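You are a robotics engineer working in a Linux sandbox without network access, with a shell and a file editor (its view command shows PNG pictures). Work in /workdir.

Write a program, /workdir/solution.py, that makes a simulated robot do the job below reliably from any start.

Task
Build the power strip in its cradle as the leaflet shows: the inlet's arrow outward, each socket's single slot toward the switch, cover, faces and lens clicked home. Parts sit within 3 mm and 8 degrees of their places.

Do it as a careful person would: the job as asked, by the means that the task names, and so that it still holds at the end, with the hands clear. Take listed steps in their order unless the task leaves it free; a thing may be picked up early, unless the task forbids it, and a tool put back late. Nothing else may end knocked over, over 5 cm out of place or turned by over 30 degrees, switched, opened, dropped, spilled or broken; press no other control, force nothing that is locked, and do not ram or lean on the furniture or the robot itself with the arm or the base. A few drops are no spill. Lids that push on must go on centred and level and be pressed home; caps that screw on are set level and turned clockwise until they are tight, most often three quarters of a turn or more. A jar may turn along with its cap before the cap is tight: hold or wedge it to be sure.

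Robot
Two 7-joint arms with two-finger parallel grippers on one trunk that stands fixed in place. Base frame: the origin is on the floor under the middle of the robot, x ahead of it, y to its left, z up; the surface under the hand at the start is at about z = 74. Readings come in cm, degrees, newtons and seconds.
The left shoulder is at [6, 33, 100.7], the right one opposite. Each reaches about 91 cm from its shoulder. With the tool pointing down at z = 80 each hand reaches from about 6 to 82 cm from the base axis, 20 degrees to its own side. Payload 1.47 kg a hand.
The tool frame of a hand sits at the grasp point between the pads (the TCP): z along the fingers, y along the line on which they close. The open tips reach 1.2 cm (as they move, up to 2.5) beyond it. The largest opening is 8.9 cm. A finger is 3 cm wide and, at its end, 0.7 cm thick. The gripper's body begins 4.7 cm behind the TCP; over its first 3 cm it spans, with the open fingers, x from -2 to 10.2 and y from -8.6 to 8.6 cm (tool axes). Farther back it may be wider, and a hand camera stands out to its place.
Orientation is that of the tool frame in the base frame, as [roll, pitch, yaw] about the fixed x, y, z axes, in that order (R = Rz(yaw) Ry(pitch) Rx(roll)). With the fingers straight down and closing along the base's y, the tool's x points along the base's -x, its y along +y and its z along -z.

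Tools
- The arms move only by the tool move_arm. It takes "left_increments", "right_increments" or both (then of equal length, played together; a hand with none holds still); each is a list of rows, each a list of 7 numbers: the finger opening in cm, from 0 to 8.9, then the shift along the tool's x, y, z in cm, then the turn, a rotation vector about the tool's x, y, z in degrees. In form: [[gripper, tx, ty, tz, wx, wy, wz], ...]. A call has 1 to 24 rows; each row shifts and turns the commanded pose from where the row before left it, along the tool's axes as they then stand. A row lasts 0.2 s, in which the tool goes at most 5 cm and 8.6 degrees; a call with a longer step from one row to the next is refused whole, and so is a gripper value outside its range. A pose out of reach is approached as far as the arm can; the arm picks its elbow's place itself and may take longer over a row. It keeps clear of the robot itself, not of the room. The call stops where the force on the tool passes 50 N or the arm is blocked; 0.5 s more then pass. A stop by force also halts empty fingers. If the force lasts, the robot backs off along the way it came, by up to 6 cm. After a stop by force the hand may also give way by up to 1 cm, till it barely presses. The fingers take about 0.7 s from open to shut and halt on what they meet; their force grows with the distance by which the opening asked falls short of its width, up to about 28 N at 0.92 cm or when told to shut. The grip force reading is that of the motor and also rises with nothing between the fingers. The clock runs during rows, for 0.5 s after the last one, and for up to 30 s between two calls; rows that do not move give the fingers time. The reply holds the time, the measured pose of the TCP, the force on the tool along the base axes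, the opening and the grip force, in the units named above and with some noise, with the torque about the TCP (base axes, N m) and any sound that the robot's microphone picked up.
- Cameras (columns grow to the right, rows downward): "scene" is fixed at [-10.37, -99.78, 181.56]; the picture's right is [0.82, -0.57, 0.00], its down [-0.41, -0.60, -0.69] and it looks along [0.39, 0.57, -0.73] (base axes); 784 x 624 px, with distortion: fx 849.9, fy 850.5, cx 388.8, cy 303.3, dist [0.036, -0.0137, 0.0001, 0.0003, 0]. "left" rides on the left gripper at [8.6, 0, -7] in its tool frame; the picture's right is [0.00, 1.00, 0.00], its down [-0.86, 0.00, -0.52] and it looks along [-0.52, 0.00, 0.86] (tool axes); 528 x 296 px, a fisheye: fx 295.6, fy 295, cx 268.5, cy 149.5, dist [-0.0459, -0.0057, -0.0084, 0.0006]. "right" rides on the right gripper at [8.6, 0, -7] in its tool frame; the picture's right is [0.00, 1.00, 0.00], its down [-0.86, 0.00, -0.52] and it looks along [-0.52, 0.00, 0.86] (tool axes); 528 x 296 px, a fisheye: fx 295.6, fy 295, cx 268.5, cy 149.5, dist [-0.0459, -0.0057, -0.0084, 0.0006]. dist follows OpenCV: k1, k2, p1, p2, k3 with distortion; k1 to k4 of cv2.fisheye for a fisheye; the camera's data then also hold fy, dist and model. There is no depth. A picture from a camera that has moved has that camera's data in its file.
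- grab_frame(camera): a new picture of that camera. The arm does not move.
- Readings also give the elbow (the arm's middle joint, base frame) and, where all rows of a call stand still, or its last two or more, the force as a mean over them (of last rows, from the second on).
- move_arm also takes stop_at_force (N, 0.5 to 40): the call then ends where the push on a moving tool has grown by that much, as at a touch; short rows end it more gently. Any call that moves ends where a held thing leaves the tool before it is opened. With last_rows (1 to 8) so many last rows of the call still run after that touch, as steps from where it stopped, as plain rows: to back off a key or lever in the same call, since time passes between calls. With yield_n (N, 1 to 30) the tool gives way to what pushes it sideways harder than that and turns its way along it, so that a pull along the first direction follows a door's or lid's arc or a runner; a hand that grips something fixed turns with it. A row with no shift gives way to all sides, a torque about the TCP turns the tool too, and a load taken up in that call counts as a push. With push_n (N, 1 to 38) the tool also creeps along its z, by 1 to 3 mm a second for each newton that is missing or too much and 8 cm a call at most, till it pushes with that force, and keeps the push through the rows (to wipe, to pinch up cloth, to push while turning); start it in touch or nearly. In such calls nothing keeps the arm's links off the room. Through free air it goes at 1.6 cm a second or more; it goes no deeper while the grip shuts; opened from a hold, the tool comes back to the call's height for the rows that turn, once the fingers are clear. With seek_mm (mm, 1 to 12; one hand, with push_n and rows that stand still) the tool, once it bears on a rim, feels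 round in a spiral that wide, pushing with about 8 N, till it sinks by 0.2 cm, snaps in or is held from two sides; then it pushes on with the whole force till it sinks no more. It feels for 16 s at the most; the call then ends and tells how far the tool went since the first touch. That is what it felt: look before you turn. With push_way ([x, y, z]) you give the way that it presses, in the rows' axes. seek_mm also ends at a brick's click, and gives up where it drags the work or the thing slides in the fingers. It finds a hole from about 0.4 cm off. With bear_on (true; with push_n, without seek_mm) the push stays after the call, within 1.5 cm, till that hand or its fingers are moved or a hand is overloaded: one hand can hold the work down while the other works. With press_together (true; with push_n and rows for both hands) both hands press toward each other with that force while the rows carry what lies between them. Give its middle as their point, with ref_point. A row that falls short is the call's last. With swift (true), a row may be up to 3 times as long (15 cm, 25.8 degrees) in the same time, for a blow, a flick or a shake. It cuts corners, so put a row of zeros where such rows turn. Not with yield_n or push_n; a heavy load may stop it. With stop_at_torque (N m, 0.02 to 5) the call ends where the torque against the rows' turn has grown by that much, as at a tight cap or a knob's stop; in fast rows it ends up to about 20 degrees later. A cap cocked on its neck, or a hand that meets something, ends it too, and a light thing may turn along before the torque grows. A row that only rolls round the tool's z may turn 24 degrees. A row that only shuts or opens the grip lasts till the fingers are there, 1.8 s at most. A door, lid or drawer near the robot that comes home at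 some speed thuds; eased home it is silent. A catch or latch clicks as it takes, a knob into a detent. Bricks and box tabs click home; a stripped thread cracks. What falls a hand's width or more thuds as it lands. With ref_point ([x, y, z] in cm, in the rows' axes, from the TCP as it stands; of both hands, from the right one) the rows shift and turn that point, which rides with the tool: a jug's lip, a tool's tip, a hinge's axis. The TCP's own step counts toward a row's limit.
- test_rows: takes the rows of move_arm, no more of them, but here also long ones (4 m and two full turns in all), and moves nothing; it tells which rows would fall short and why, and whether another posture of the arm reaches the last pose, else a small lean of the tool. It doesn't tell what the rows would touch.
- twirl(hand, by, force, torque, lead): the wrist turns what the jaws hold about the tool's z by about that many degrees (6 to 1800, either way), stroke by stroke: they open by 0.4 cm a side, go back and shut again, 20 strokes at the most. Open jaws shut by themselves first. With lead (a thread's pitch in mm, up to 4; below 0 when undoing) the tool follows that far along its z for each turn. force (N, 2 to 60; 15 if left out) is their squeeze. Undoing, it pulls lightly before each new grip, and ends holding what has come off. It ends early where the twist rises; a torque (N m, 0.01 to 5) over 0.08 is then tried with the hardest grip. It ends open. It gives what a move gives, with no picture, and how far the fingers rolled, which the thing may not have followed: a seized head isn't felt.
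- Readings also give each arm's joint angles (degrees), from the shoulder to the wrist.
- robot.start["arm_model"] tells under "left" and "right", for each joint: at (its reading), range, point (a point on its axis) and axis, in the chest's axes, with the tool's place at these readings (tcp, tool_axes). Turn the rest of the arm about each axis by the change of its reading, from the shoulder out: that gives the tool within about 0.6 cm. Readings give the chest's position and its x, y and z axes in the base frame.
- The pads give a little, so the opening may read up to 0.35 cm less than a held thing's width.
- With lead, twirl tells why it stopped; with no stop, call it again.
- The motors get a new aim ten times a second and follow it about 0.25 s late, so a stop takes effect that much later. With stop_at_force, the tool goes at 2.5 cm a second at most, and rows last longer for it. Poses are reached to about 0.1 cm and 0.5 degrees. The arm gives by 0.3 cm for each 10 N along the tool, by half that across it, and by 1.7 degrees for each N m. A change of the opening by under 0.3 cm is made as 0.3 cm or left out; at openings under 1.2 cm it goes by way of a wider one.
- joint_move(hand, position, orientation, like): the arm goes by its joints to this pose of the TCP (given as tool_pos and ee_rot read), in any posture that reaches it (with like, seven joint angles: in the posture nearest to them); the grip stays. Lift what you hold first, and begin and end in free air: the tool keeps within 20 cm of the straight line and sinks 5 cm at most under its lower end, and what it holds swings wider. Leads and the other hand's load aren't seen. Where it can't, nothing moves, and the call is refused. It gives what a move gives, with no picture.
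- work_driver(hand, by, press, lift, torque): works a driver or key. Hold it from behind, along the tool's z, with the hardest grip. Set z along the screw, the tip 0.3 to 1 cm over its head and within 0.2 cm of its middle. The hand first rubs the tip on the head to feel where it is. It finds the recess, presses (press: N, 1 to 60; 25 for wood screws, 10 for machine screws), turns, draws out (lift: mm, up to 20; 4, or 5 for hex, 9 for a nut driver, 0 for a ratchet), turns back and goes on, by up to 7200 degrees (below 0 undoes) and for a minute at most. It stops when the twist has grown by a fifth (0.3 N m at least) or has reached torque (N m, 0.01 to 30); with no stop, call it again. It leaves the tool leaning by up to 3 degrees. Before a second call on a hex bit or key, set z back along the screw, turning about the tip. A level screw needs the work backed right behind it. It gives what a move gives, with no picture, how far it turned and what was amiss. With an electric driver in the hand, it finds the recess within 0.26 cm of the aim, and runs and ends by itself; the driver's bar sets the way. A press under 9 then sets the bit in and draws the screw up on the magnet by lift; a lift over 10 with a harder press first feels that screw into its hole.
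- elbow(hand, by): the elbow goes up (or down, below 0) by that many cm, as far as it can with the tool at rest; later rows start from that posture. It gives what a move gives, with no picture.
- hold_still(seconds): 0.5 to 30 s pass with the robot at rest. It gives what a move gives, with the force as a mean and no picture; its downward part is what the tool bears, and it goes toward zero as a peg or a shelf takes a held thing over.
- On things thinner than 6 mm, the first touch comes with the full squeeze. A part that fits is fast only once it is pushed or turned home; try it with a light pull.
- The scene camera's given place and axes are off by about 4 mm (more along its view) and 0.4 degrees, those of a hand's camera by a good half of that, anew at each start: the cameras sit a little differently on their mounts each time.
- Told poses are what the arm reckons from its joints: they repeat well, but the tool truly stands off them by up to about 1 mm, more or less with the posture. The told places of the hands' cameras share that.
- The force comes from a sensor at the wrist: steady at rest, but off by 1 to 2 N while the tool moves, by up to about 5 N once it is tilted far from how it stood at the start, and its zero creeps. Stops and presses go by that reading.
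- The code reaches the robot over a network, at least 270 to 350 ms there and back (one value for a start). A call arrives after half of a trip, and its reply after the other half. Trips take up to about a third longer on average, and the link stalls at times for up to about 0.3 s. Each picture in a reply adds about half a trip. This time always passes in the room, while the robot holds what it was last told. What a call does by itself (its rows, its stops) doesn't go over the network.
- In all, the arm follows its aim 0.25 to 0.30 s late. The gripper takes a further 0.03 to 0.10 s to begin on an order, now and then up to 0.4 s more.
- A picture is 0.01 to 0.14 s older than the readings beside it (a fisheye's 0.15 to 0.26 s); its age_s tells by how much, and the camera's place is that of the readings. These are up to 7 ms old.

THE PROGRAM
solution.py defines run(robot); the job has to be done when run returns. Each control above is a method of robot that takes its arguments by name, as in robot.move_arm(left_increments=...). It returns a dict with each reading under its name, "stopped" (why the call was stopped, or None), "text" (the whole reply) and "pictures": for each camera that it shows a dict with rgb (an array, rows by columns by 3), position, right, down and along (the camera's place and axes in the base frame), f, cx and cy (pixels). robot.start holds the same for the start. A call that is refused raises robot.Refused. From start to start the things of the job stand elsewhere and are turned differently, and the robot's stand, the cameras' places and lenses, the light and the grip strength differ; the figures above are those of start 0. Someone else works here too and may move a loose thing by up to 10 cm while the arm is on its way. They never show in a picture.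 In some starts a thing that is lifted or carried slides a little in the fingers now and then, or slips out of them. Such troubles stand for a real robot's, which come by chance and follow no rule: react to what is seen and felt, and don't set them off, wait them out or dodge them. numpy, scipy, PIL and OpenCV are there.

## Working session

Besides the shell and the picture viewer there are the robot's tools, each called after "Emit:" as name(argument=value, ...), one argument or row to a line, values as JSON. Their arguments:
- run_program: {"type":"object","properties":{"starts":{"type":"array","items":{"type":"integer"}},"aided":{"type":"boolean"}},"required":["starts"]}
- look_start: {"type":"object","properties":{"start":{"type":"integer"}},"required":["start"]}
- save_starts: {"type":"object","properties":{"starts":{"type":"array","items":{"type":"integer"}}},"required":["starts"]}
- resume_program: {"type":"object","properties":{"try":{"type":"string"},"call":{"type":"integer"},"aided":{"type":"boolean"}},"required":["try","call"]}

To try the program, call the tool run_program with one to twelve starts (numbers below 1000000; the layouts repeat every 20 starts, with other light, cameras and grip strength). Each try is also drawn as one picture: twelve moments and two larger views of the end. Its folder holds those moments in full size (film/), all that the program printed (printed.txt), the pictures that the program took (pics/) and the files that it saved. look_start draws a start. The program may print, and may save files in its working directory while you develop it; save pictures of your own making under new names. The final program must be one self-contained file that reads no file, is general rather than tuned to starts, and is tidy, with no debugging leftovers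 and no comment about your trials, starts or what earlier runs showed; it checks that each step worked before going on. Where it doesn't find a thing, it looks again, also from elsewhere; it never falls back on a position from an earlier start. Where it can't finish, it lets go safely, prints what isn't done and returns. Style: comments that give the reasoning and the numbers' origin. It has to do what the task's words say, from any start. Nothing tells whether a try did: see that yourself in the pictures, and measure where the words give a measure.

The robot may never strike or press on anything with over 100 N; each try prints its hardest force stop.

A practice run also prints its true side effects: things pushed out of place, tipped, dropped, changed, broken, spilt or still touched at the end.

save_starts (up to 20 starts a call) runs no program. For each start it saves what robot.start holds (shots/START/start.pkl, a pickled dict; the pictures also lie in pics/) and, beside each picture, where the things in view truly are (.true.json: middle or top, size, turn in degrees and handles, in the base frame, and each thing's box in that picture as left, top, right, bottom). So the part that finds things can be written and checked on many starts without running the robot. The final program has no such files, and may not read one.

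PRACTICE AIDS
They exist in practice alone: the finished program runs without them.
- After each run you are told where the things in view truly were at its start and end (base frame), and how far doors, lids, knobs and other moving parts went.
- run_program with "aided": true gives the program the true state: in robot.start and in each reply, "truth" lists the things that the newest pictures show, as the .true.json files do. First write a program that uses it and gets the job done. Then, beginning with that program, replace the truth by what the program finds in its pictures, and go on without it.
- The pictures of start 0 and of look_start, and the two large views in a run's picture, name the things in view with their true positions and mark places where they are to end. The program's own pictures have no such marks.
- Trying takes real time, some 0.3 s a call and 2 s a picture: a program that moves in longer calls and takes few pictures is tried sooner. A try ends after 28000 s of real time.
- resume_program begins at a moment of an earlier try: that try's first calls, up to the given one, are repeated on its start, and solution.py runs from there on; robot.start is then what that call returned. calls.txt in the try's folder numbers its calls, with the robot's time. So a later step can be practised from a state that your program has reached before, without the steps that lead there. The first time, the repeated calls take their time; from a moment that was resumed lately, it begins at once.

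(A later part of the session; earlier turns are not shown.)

```bash
cd /workdir; cat > dev/l.sh <<'E'
#!/bin/bash
# l.sh RUN START pattern before after
sed -e 's/ off \[[^]]*\]//' -e "s/{'stop_at_force': \([0-9.]*\)}/F<\1/" -e 's/  */ /g' -e 's/stopped in row/row/' /workdir/runs/$(printf %03d $1)_start$2/log.txt | grep -B${4:-6} -A${5:-2} -m${6:-9} -E "$3" | cut -c1-${W:-190}
E
chmod +x dev/l.sh; echo == 1; dev/l.sh 17 1 TROUBLE 7 0; echo == 4; W=330 dev/l.sh 17 4 'TROUBLE the' 14 1; echo == 5; dev/l.sh 17 5 'TROUBLE|passed|50 N' 7 3; echo; dev/l.sh 17 3 'Not done' 4 0;  dev/l.sh 17 6 'Not done' 3 0
```

```text
== 1
[329] PLAN socket face right [ 62.02 -32.33 74.8 ] yaw -30.89 lean -0.0 4.2 6.0 [46.87 -0.75 78.31] True
 .330 l 18 [ 33.09 49.91 106.26] F [ 0.2 -0.1 -0.2] w 8.9 J [-33. 129. 22.] 
 .331 r 24 [ 56.31 -35.84 87.98] F [ 0.1 -0.1 0.6] w 5.95 J [ -4. 117. -119.] 
 .332 r 6 [ 62.11 -32.32 83.37] F [0.2 0. 0.3] w 5.95 J [ 2. 105. -147.] 
[333] close socket face [ 62.06 -32.43 74.8 ] -30.69 0.8
 .334 r 13 F<6.0 [ 62.11 -32.44 77.33] F [0.2 0.1 0.6] w 5.95 J [ 2. 107. -148.] 
[335] bottom [-0.02 0. -0. ] 0.03 0.01
TROUBLE the socket face is not between the fingers
== 4
[166] strip [ 0.07 -0.16 -0.35] 0.69
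[166] after [-0.08 -0. -0.01 1.36 0.06 0.33] 0.09 0.88
[166] STATE step 6 time 334.9
[166] PLAN contact block right [34.8 13.13 75.09] yaw -179.53 lean -0.0 3.0 4.8 [ 46.85 -26.34 75.12] True
 .167 l 16 [ 33.01 49.85 106.3 ] F [-0.3 -0.1 0.6] w 8.88 J [-34. 129. 23.] 
 .168 r 17 [34.67 13.02 83.28] F [-0.1 -0.2 0.9] w 4.83 J [ 51. 108. 79.] 
[169] elbow [ 45.7 23.8 13.5 109.5 -7.1 47.9 62.3] [ 0.04 -0.02 0.03] None
[170] close contact block [34.69 13.18 75.09] 91.23 0.58
 .171 r 13 F<6.0 [34.67 13.2 77.47] F [-0.2 0.3 0.7] w 4.83 J [ 12. 110. 63.] 
[172] bottom [-0.08 0.04 0. ] 0.04 0.52
 .173 r 1 [34.6 13.28 77.49] F [0.1 0.3 0.8] w 3.0 J [ 12. 110. 63.] 
[173] held 3.0 [0.01 0.07 0.05 0.2 0.3 0.03]
 .174 r 3 [34.6 13.24 84.5 ] F [0. 0.5 0.9] w 3.0 J [ 14. 109. 62.] 
 .175 r 11 [ 43.11 -13.83 84.53] F [0. 0. 0.5] w 1.77 J [ 4. 137. 24.] row 8 (right hand): the held thing left the tool; the commanded pose is now the measured one 
TROUBLE the right hand was stopped: row 8 (right hand): the held thing left the tool; the commanded pose is now the measured one
 .177 r 1 [ 43.12 -13.85 84.52] F [-0.2 0. 0.5] w 8.88 J [ 4. 137. 24.] 
--
[224] strip [ 0.06 -0.08 -0.18] 0.71
[224] after [ 0.02 -0. 0.05 0.06 -0.19 0.37] 0.06 0.6
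[224] STATE step 8 time 443.8
[224] PLAN contact block left [63.13 26.03 75.09] yaw 111.54 lean -0.0 3.0 4.8 [ 46.82 -15.94 75.12] True
 .225 r 10 [ 32.95 -50.01 106. ] F [0.2 0. 0.5] w 8.85 J [-17. 130. 9.] 
 .226 l 18 [63.17 26.08 83.36] F [-0.2 0. -0.3] w 4.77 J [-36. 100. -77.] 
[227] elbow [ 30.4 31.5 -27.4 100.7 17.8 52.1 -73. ] [-0.05 -0.03 0.02] None
[228] close contact block [63.04 25.97 75.09] 21.9 0.61
 .229 l 13 F<6.0 [62.98 25.98 77.44] F [-0.3 -0.3 0.4] w 4.77 J [-24. 102. -75.] 
[230] bottom [0. 0.03 0. ] -0.39 0.6
 .231 l 1 [62.97 25.97 77.48] F [-0.3 -0.6 0.4] w 3.0 J [-24. 102. -75.] 
[231] held 3.0 [-0. -0.08 0.04 -0. -0.1 0.09]
 .232 l 3 [62.97 25.89 84.52] F [-0.3 -0.4 -0.2] w 2.79 J [-26. 100. -71.] 
 .233 l 14 [62.69 25.2 84.49] F [-0.3 0.1 -0.2] w 1.77 J [-26. 101. -69.] row 1 (left hand): the held thing left the tool; the commanded pose is now the measured one 
TROUBLE the left hand was stopped: row 1 (left hand): the held thing left the tool; the commanded pose is now the measured one
 .235 l 1 [62.68 25.18 84.5 ] F [-0.3 -0.2 -0.3] w 8.85 J [-26. 101. -69.] 
== 5
[121] STATE step 3 time 264.4
[121] PLAN inlet left [55.74 46.3 75.54] yaw -116.05 lean -0.0 2.2 4.0 [41.75 10.91 75.09] True
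 .122 r 23 [ 33.03 -49.98 106.08] F [ 0.2 -0.1 -0.3] w 8.88 J [ -8. 130. 4.] 
 .123 l 9 [55.53 46.31 83.35] F [ 0.1 0.3 -0.5] w 4.0 J [ 1. 117. 49.] 
[124] close inlet [55.72 46.24 75.54] 153.12 0.82
 .125 l 12 F<6.0 [55.74 46.13 78.16] F [ 0.1 0.3 -0.2] w 4.0 J [ 1. 118. 49.] 
[126] bottom [-0.54 0.28 0. ] 0.12 0.09
TROUBLE the inlet is not between the fingers
 .128 l 1 [55.73 46.15 78.05] F [ 0.3 0. -0.2] w 8.88 J [ 1. 118. 49.] 
 .129 l 5 [55.76 46.13 88.03] F [-0.1 0.1 -0.7] w 8.88 J [ 1. 114. 49.] 
[131] STATE step 3 time 284.3
--
 .306 r 24 [40.67 1.34 84.01] F [ 0.1 -0.1 0. ] w 2.0 J [ 26. 123. -27.] 
 .307 r 2 [41.68 -0.82 84.07] F [-0.1 0.2 0. ] w 2.0 J [ 27. 125. -41.] 
 .308 r 6 F<6.0 [41.76 -0.84 81.75] F [0.4 0.1 0.1] w 2.0 J [ 26. 125. -40.] 
[309] load [-0. 0.02 0. -0. 0.03 0. 0.1 ] 0.68 [-0.11 0.02 0.12 -0.01 2.49 0.01 0. ] 0.83 across 0.01
[309] strip [ 0.07 -0.13 0.02] 0.6
 .310 r 10 F<6.0 [41.87 -0.93 79.96] F [ 0.1 -0.4 0.8] w 2.0 J [ 25. 126. -39.] row 9 (right hand): F 
[310] touch shutter [0.06 0.01 0.16] [ 0.13 -0.3 -0.28] [ 0.1 -0.4 0.8]
 .311 r 9 F<32.0 [41.9 -0.74 79.75] F [ 0.2 -0.4 0.9] w 2.0 J [ 25. 125. -38.] row 7 (right hand): the force on the tool passed its limit at 50 N (the readings are from after the stop); the 
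[311] pressed shutter [ 0.03 0.19 -0.05] [ 0.13 -0.3 -0.38] [ 0.2 -0.4 0.9]
 .312 r 1 [41.91 -0.74 79.62] F [ 0.4 -0.1 0.1] w 2.69 J [ 25. 125. -38.] {'stops so far': '1, the hardest at 50 N'}
 .313 r 2 [41.87 -0.74 83.72] F [ 0. -0.4 0.5] w 2.69 J [ 26. 124. -41.] {'stops so far': '1, the hardest at 50 N'}
 .314 r 1 [41.89 -0.72 83.71] F [ 0.1 -0.2 0.1] w 8.88 J [ 26. 124. -41.] {'stops so far': '1, the hardest at 50 N'}
[315] strip [ 0.06 -0.1 -0.01] 0.66
[315] after [ 0.03 -0.02 0.06 0.46 -4.07 0.08] 0.13 0.88
[315] STATE step 14 time 654.2
[315] PLAN cover right [56.11 -4.2 75.59] yaw 102.7 lean -0.0 5.6 7.4 [41.76 -3.29 75.89] True
 .316 r 24 [54.59 -3.79 87.39] F [0.6 0.5 0.1] w 7.39 J [ 2. 102. 90.] {'stops so far': '1, the hardest at 50 N'}
 .317 r 3 [56.13 -4.18 87.8 ] F [0.2 0. 0.1] w 7.39 J [ -1. 98. 107.] {'stops so far': '1, the hardest at 50 N'}
[318] close cover [56.12 -4.25 75.59] 102.92 0.93
 .319 r 22 F<6.0 [56.18 -4.27 77.35] F [ 0.3 -0.1 0.3] w 7.39 J [ -1. 102. 106.] {'stops so far': '1, the hardest at 50 N'}
[320] bottom [-0.02 -0.03 0. ] -0.01 0.82
 .321 r 1 [56.15 -4.28 77.36] F [ 0.3 -0.3 0.4] w 5.6 J [ -1. 102. 106.] {'stops so far': '1, the hardest at 50 N'}
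[321] held 5.6 [-0.01 0.06 -0.1 -0.2 0.1 -0.11]
 .322 r 3 [56.09 -4.31 84.36] F [ 0.5 -0.3 -0.9] w 5.6 J [ -2. 100. 106.] {'stops so far': '1, the hardest at 50 N'}
 .323 r 24 [39.74 -7.56 84.33] F [ 0.4 0. -0.5] w 5.6 J [ 17. 137. -18.] {'stops so far': '1, the hardest at 50 N'}

 .162 l 4 [ 78.72 68.14 101.53] F [0.6 0.1 0.6] w 8.87 J [-23. 40. -7.] 
TROUBLE no shell was found
 .165 l 1 [ 78.71 68.14 101.55] F [0.7 0.1 0.4] w 8.87 J [-23. 40. -7.] 
 .166 l 5 [ 78.56 68.06 104.31] F [1.1 0.2 0.3] w 8.87 J [-21. 20. -4.] 
Not done: the left hand was stopped: the arm fell short
TROUBLE no hand can get at the resistor
 .154 l 1 [ 61.83 6.6 103.66] F [-0.5 -0.6 0.6] w 8.83 J [ 34. 63. -55.] 
 .155 l 5 [ 61.67 6.6 111.66] F [-0.5 -0.5 0.5] w 8.83 J [ 28. 22. -60.] 
Not done: the left hand was stopped: the arm fell short
```

```bash
cd /workdir && ls && wc -l src/*.py dev/*.py && cat mk.sh res.sh && cat src/a_base.py src/b_vision.py
```

```text
__pycache__
dev
mk.sh
pics
res.sh
runs
shots
solution.py
src
start0
    62 src/a_base.py
   281 src/b_vision.py
   162 src/c_parts.py
   207 src/d_find.py
   179 src/e_arm.py
   105 src/f_bench.py
   174 src/g_hands.py
   105 src/h_plan.py
   249 src/i_job.py
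    22 dev/c1.py
    14 dev/e1.py
    33 dev/e2.py
    29 dev/e3.py
    28 dev/e4.py
    36 dev/e5.py
     4 dev/ed.py
    14 dev/f1.py
    38 dev/geo.py
    73 dev/hook.py
     9 dev/k1.py
    57 dev/lib.py
    43 dev/m0.py
    78 dev/m1.py
    31 dev/m2.py
    59 dev/m3.py
     5 dev/m4.py
    24 dev/m5.py
    32 dev/p1.py
    18 dev/r1.py
    11 dev/r2.py
    38 dev/s1.py
    10 dev/sh.py
    21 dev/t1.py
     8 dev/t2.py
    10 dev/t3.py
    16 dev/t4.py
    22 dev/t5.py
    63 dev/xlib.py
    12 dev/z.py
    13 dev/z2.py
  2395 total
#!/bin/bash
# dev build: mk.sh [extra python line]; final build: mk.sh final
cd /workdir
if [ "$1" = final ]; then cat src/*.py | grep -v '  #D$' > solution.py
else (cat src/*.py dev/hook.py; echo "DEV_STEPS=99"; echo "$1") > solution.py; fi
python3 -m py_compile solution.py && wc -l solution.py
#!/bin/bash
# res.sh RUN CALL [extra line]: dev build that goes on from that run's saved state
cd /workdir; ./mk.sh "$3"
python3 - $1 $2 >> solution.py <<'P'
import sys,glob,base64,zlib
f=glob.glob('/workdir/runs/%03d_*/state%04d.pkl'%(int(sys.argv[1]),int(sys.argv[2])))[0]
print('RESUME=(%d,%r)'%(int(sys.argv[2]),base64.b64encode(zlib.compress(open(f,'rb').read())).decode()))
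P
import collections
import copy
import functools
import itertools

import cv2
import numpy as np
from scipy import ndimage
from scipy.spatial import ConvexHull
from scipy.spatial.transform import Rotation

# --------------------------------------------------------------------------------------------------
# Poses are 4 x 4 matrices; lengths are in cm and angles in degrees.
# --------------------------------------------------------------------------------------------------

inv = np.linalg.inv
norm = np.linalg.norm


def shift(x=0.0, y=0.0, z=0.0):
    T = np.eye(4)
    T[:3, 3] = x, y, z
    return T


def turn(x=0.0, y=0.0, z=0.0):
    """The pose turned by a rotation vector."""
    T = np.eye(4)
    T[:3, :3] = cv2.Rodrigues(np.radians(np.array([x, y, z], float)))[0]
    return T


def twist(v):
    """Six numbers (shift, rotation vector) as a pose."""
    return shift(*v[:3]) @ turn(*v[3:])


def untwist(T):
    return np.r_[T[:3, 3], Rotation.from_matrix(T[:3, :3]).as_rotvec(degrees=True)]


def apply(T, points):
    return np.asarray(points, float) @ T[:3, :3].T + T[:3, 3]


def wrap(angle):
    return (angle + 180.0) % 360.0 - 180.0


def heading(T):
    """The turn about the vertical, read from the y axis, which a lean of the tool leaves level."""
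    return np.degrees(np.arctan2(-T[0, 1], T[1, 1]))


def tool_pose(position, yaw, lean=0.0):
    """Fingers down. At yaw 0 the camera is on the -x side; a lean above 0 lifts it over the tips."""
    return shift(*position) @ turn(z=yaw) @ turn(y=180.0 + lean)


def lean_of(T):
    R = (turn(z=-heading(T)) @ T)[:3, :3]
    return np.degrees(np.arctan2(-R[0, 2], -R[2, 2]))


# --------------------------------------------------------------------------------------------------
# Seeing: the edges of a known shape are fitted to the edges in the pictures
# --------------------------------------------------------------------------------------------------

def box(sx, sy, z0, z1, x=0.0, y=0.0, bevel=(0, 0, 0, 0), bevel_height=0.0):
    """The corners of a box; bevel draws its top in on the -x, +x, -y and +y side."""
    xs, ys = (x - sx / 2, x + sx / 2), (y - sy / 2, y + sy / 2)
    top = itertools.product((xs[0] + bevel[0], xs[1] - bevel[1]), (ys[0] + bevel[2], ys[1] - bevel[3]), (z1,))
    return np.array(list(itertools.product(xs, ys, (z0, z1 - bevel_height))) + list(top))


def drum(radius, z0, z1, sides=20):
    a = np.arange(sides) * 2 * np.pi / sides
    return np.array([(radius * np.cos(t), radius * np.sin(t), z) for t in a for z in (z0, z1)])


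def hidden(planes, eye, points):
    """Which points lie behind or inside one of the convex solids given by their planes (solids, n, 4)."""
    at_points = planes[..., :3] @ points.T.astype(np.float32) + planes[..., 3:]
    rate = (planes[..., :3] @ eye.astype(np.float32) + planes[..., 3])[..., None] - at_points
    cross = -at_points / np.where(np.abs(rate) < 1e-6, 1e-6, rate)
    enter = np.where(rate <= -1e-6, cross, 0).max(1)
    leave = np.where(rate > -1e-6, cross, 1).min(1)
    return (enter < leave).any(0)


class Shape:
    """Convex solids, and points along their edges and round the polygons printed on their level faces."""

    def __init__(self, solids, prints=(), step=0.15, plain=(), rounding=0.0):
        """Solids numbered in plain only hide things; rounding is the radius of the first solid's edges."""
        self.solids = solids
        corners = np.vstack(solids)
        self.low, self.high = corners.min(0), corners.max(0)
        hulls = [ConvexHull(s) for s in solids]
        faces = [np.unique(h.equations.round(5), axis=0) for h in hulls]
        most = max(map(len, faces))
        planes = np.array([np.vstack([f] + [f[:1]] * (most - len(f))) for f in faces], np.float32)
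        self.planes = planes + np.float32([0, 0, 0, 0.012])  # drawn in, so that no edge hides itself
        self.bounds = np.float32([np.c_[np.vstack([np.eye(3), -np.eye(3)]), np.r_[-self.high, self.low]]])
        up = np.array([0, 0, 1.0])
        edges = [(a, b, up, up, -1) for p in prints for a, b in zip(p, np.roll(p, 1, 0))]
        for k, h in enumerate(hulls):
            for i, j in zip(np.repeat(np.arange(len(h.simplices)), 3), h.neighbors.ravel()):
                n1, n2 = h.equations[i, :3], h.equations[j, :3]
                if i < j and n1 @ n2 < 0.9999 and k not in plain:
                    edges.append((*h.points[np.intersect1d(h.simplices[i], h.simplices[j])], n1, n2, k))
        rows = []
        for number, (a, b, n1, n2, k) in enumerate(edges):
            length = norm(b - a)
            margin = min(0.08, length / 2)  # corners are blurred
            n = max(int((length - 2 * margin) / step) + 1, 3 * (k < 0))
            for t in margin + (np.arange(n) + 0.5) / n * (length - 2 * margin):
                rows.append(np.r_[a + (b - a) * t / length, (b - a) / length, n1, n2, k, number])
        rows = np.array(rows).reshape(-1, 14)
        # Where an edge runs in or along another solid there is no line to be seen.
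        inside = (planes[..., :3] @ rows[:, :3].T + planes[..., 3:]).max(1) < 0.01
        rows = rows[(inside.sum(0) <= 1) | (rows[:, 12] < 0)]
        self.points, self.tangents, self.side1, self.side2 = np.split(rows[:, :12], 4, axis=1)
        self.edge_number = rows[:, 13].astype(int)
        self.rounding = rounding * (rows[:, 12:13] == 0)
        # The facets of a round thing show only at its outline.
        self.smooth = ((self.side1 * self.side2).sum(1) > 0.9) & (rows[:, 12] >= 0)

    def visible(self, eye):
        """The edge points seen from eye (in the shape's own frame): their numbers and where they show."""
        sight = eye - self.points
        front1, front2 = (sight * self.side1).sum(1) > 0, (sight * self.side2).sum(1) > 0
        index = np.flatnonzero(np.where(self.smooth, front1 != front2, front1 | front2))
        index = index[~hidden(self.planes, eye, self.points[index])]
        # A rounded edge shows where the sight line grazes it, or else half way round.
        corner = (self.side1 + self.side2)[index]
        graze = np.cross(self.tangents[index], sight[index])
        graze *= np.sign((graze * corner).sum(1, keepdims=True))
        out = np.where((front1 != front2)[index, None], graze, corner)
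        out /= norm(out, axis=1, keepdims=True) + 1e-9
        return index, self.points[index] + self.rounding[index] * (out - corner)

    def distance(self, points, enough=2.0):
        """How near the nearest of the points (in the shape's own frame) comes, if nearer than enough."""
        near = points[((points > self.low - enough) & (points < self.high + enough)).all(1)]
        away = (self.planes[..., :3] @ near.T.astype(np.float32) + self.planes[..., 3:]).max(1)
        return away.min(initial=enough)


def gap(a, pose_a, b, pose_b):
    """The room between two shapes, up to 2 cm; below zero where they cut into each other."""
    T = inv(pose_a) @ pose_b
    return min(a.distance(apply(T, b.points)), b.distance(apply(inv(T), a.points)))


def sample(image, uv):
    """The image's values at pixel places of any shape."""
    flat = uv.reshape(-1, 2).astype(np.float32)
    grid = np.resize(flat, (len(flat) // 256 + 1, 256, 2))
    values = cv2.remap(image, grid, None, cv2.INTER_LINEAR, borderMode=cv2.BORDER_REPLICATE)
    return values.reshape(grid.shape[0] * 256, -1)[:len(flat)].reshape(uv.shape[:-1] + image.shape[2:])


UNLIKELY = 0.008  # the support that a fit must gain to stray by one standard deviation


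def clearness(contrast):
    """From 0 for the grain of a picture (2 grey levels a pixel) to 1 for any plain edge."""
    return np.clip((contrast - 2.0) / 10.0, 0, 1)


def told_pose(picture):
    T = shift(*picture["position"])
    T[:3, :3] = Rotation.from_matrix(np.array([picture["right"], picture["down"], picture["along"]]).T).as_matrix()
    return T


class View:
    """One picture. arm.lens is the error of the camera's told place, which calibrating finds."""

    def __init__(self, picture, arm):
        self.arm, self.data = arm, picture
        self.rgb = np.asarray(picture["rgb"])[..., :3]
        self.image = cv2.GaussianBlur(self.rgb.astype(np.float32), (0, 0), 0.6)
        self.told = told_pose(picture)
        self.tool = self.told @ inv(arm.mount)
        self.fingers = finger_shape(round(arm.width, 1))
        self.screens = [(self.fingers, self.tool)]  # what may stand in front of the thing looked at

    @property
    def pose(self):
        return self.told @ twist(self.arm.lens)

    def pixels(self, q):
        """Points in the camera's frame to pixels, by OpenCV's fisheye model."""
        c, k = self.data, self.data["dist"]
        r = np.hypot(q[..., 0], q[..., 1]) + 1e-9
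        a = np.minimum(np.arctan2(r, q[..., 2]), 1.35)  # the polynomial turns back beyond that
        b = a * a
        s = a * (1 + b * (k[0] + b * (k[1] + b * (k[2] + b * k[3])))) / r
        return np.stack([q[..., 0] * s * c["f"] + c["cx"], q[..., 1] * s * c["fy"] + c["cy"]], -1)

    def project(self, points):
        return self.pixels(apply(inv(self.pose), points))

    def within(self, uv, margin=4):
        rows, columns = self.rgb.shape[:2]
        return ((uv > margin) & (uv < (columns - 1 - margin, rows - 1 - margin))).all(-1)

    def behind(self, things):
        """The same view, knowing that these things hide what lies behind them."""
        view = copy.copy(self)
        view.screens = self.screens + [(t.kind.shape, t.pose) for t in things]
        return view

    def screened(self, points):
        """Which points (base frame) are behind the screens."""
        behind = np.zeros(len(points), bool)
        eye = self.pose[:3, 3]
        for shape, pose in self.screens:
            back = inv(pose)
            local, local_eye = apply(back, points), apply(back, eye)
            near = np.flatnonzero(hidden(shape.bounds, local_eye, local) & ~behind)
            behind[near] = hidden(shape.planes, local_eye, local[near])
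        return behind

    def slopes(self, uv, normal, reach):
        """How steeply the colour changes along each normal, at every half pixel within reach."""
        steps = np.arange(-2 * int(np.ceil(reach)) - 1, 2 * int(np.ceil(reach)) + 2) / 2
        along = normal[:, ::-1] * (1, -1)
        line = uv[:, None] + steps[None, :, None] * normal[:, None]
        profile = sum(sample(self.image, line + s * along[:, None]) for s in (-1.0, 0.0, 1.0)) / 3
        return steps[1:-1], norm(profile[:, 2:] - profile[:, :-2], axis=-1)

    def edge_offsets(self, uv, normal, reach):
        """How far along each normal the likeliest edge lies (pixels), and its contrast."""
        steps, slope = self.slopes(uv, normal, reach + 1)
        before, peak, after = slope[:, :-2], slope[:, 1:-1], slope[:, 2:]
        merit = np.sqrt(peak) * np.exp(-(steps[1:-1] / reach) ** 2) * ((peak >= before) & (peak > after))
        best = (np.arange(len(uv)), merit.argmax(1))
        bend = np.minimum(before[best] - 2 * peak[best] + after[best], -1e-6)
        offset = steps[1:-1][best[1]] + np.clip(0.25 * (before[best] - after[best]) / bend, -0.5, 0.5)
        return offset, peak[best] * (merit[best] > 0)

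    def likely_offsets(self, uv, normal, moves):
        """Up to four unlike ways to move the points together onto edges, the best first.

        moves holds their pixels per standard deviation of each unknown. Thin walls have edges side by
        side, where the nearest is often the wrong one, so many moves are drawn and the best are improved.
        """
        ways, sizes, _ = np.linalg.svd(moves, full_matrices=False)
        moves = (ways * sizes)[:, sizes > 0.2 * np.sqrt(len(uv))]
        some = slice(None, None, len(uv) // 250 + 1)
        steps, slope = self.slopes(uv[some], normal[some], min(45.0, 3 + 2.5 * norm(moves, axis=1).max()))
        peaks = clearness(slope) * (slope >= ndimage.maximum_filter1d(slope, 3))
        random = np.random.default_rng(0)
        tries = np.zeros((1, moves.shape[1]))
        for count, scatter, blur in ((3000, 1.0, 2.0), (40, 0.25, 1.3), (40, 0.08, 1.0)):
            field = np.max([np.roll(peaks, i, 1) * np.exp(-(i / 2 / blur) ** 2) for i in range(-6, 7)], axis=0)
            near = tries + scatter * random.standard_normal((count, *tries.shape))
            near[0] = tries
            index = np.clip(np.rint(2 * (near @ moves[some].T - steps[0])).astype(int), 0, len(steps) - 1)
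            merit = field[np.arange(len(field)), index].mean(-1) - UNLIKELY * (near ** 2).sum(-1)
            if len(tries) == 1:
                tries = near[np.argsort(-merit[:, 0])[:30], 0]
            else:
                tries = near[merit.argmax(0), np.arange(30)][np.argsort(-merit.max(0))]
        found = []
        for offsets in tries @ moves.T:
            if all(np.abs(offsets - other).max() > 2.5 for other in found):
                found.append(offsets)
        return found[:4]


def seen_edges(view, shape, in_camera):
    """The shape's edge points that the view shows: numbers, places, pixels and normals in the picture."""
    index, local = shape.visible(inv(in_camera)[:3, 3])
    points = apply(in_camera, local)
    uv = view.pixels(points)
    along = view.pixels(points + 0.01 * shape.tangents[index] @ in_camera[:3, :3].T) - uv
    length = norm(along, axis=1)
    keep = view.within(uv) & (length * norm(points, axis=1) > 0.003 * view.data["f"])  # not seen end on
    keep[keep] = ~view.screened(apply(view.pose, points[keep]))
    return index[keep], local[keep], uv[keep], along[keep, ::-1] * (1, -1) / length[keep, None]


def support(view, uv, normal):
    """For each point: 1 where a clear edge runs through it, down to 0."""
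    if len(uv) == 0:
        return np.zeros(0)
    offset, contrast = view.edge_offsets(uv, normal, 2)
    return clearness(contrast) * np.exp(-offset ** 2)


def linearised(terms, x):
    """For each picture: its view, the edge points' pixels and normals, and how they move with x."""
    for _, group in itertools.groupby(terms, lambda term: id(term[0].image)):
        rows = []
        for view, shape, place in group:
            T = place(x)
            _, local, uv, normal = seen_edges(view, shape, T)
            if len(uv):
                moved = np.array([apply(place(x + dx), local) for dx in np.eye(len(x)) * 1e-3])
                rows.append((uv, normal, ((view.pixels(moved) - uv) * normal).sum(-1).T * 1e3))
        if rows:
            yield (view, *map(np.vstack, zip(*rows)))


def stepped(x, spread, J, miss, weight, scales):
    """One step of least squares that heeds the less a point, the farther it stays beyond the scale."""
    step = np.zeros(len(x))
    for scale in scales:
        w = weight / (1 + ((miss - J @ step) / scale) ** 2) ** 2
        step = np.linalg.solve(J.T @ (J * w[:, None]) + np.diag(spread ** -2.0), J.T @ (w * miss) - x / spread ** 2)
    return x + step


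def refined(terms, spread, x):
    """From x to the nearest edges. Gives the new x and the mean support."""
    for reach in (2.5, 1.5, 1.5):
        seen = [(J, *view.edge_offsets(uv, normal, reach)) for view, uv, normal, J in linearised(terms, x)]
        if not seen:
            return x, 0.0
        J, miss, contrast = map(np.concatenate, zip(*seen))
        weight, last = clearness(contrast), x
        x = stepped(x, spread, J, miss, weight, [0.35 * reach] * 4)
    return x, (weight * np.exp(-(miss - J @ (x - last)) ** 2)).mean()


def fit_edges(terms, spread, search=True):
    """Find the numbers x that lay the shapes' edges on the pictures' edges; gives x and the mean support.

    Each term is (view, shape, function from x to the shape's pose in the camera's frame); spread is how
    far each number is expected from zero.
    """
    spread = np.asarray(spread, float)
    starts = [np.zeros(len(spread))]
    seen = list(linearised(terms, starts[0])) if search else []
    for misses in zip(*(view.likely_offsets(uv, normal, J * spread) for view, uv, normal, J in seen)):
        starts.append(stepped(starts[0], spread, np.vstack([s[3] for s in seen]), np.concatenate(misses),
                              1.0, (100, 8, 4, 2)))
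    fits = [refined(terms, spread, x) for x in starts]
    return max(fits, key=lambda fit: fit[1] - UNLIKELY * ((fit[0] / spread) ** 2).sum())
```

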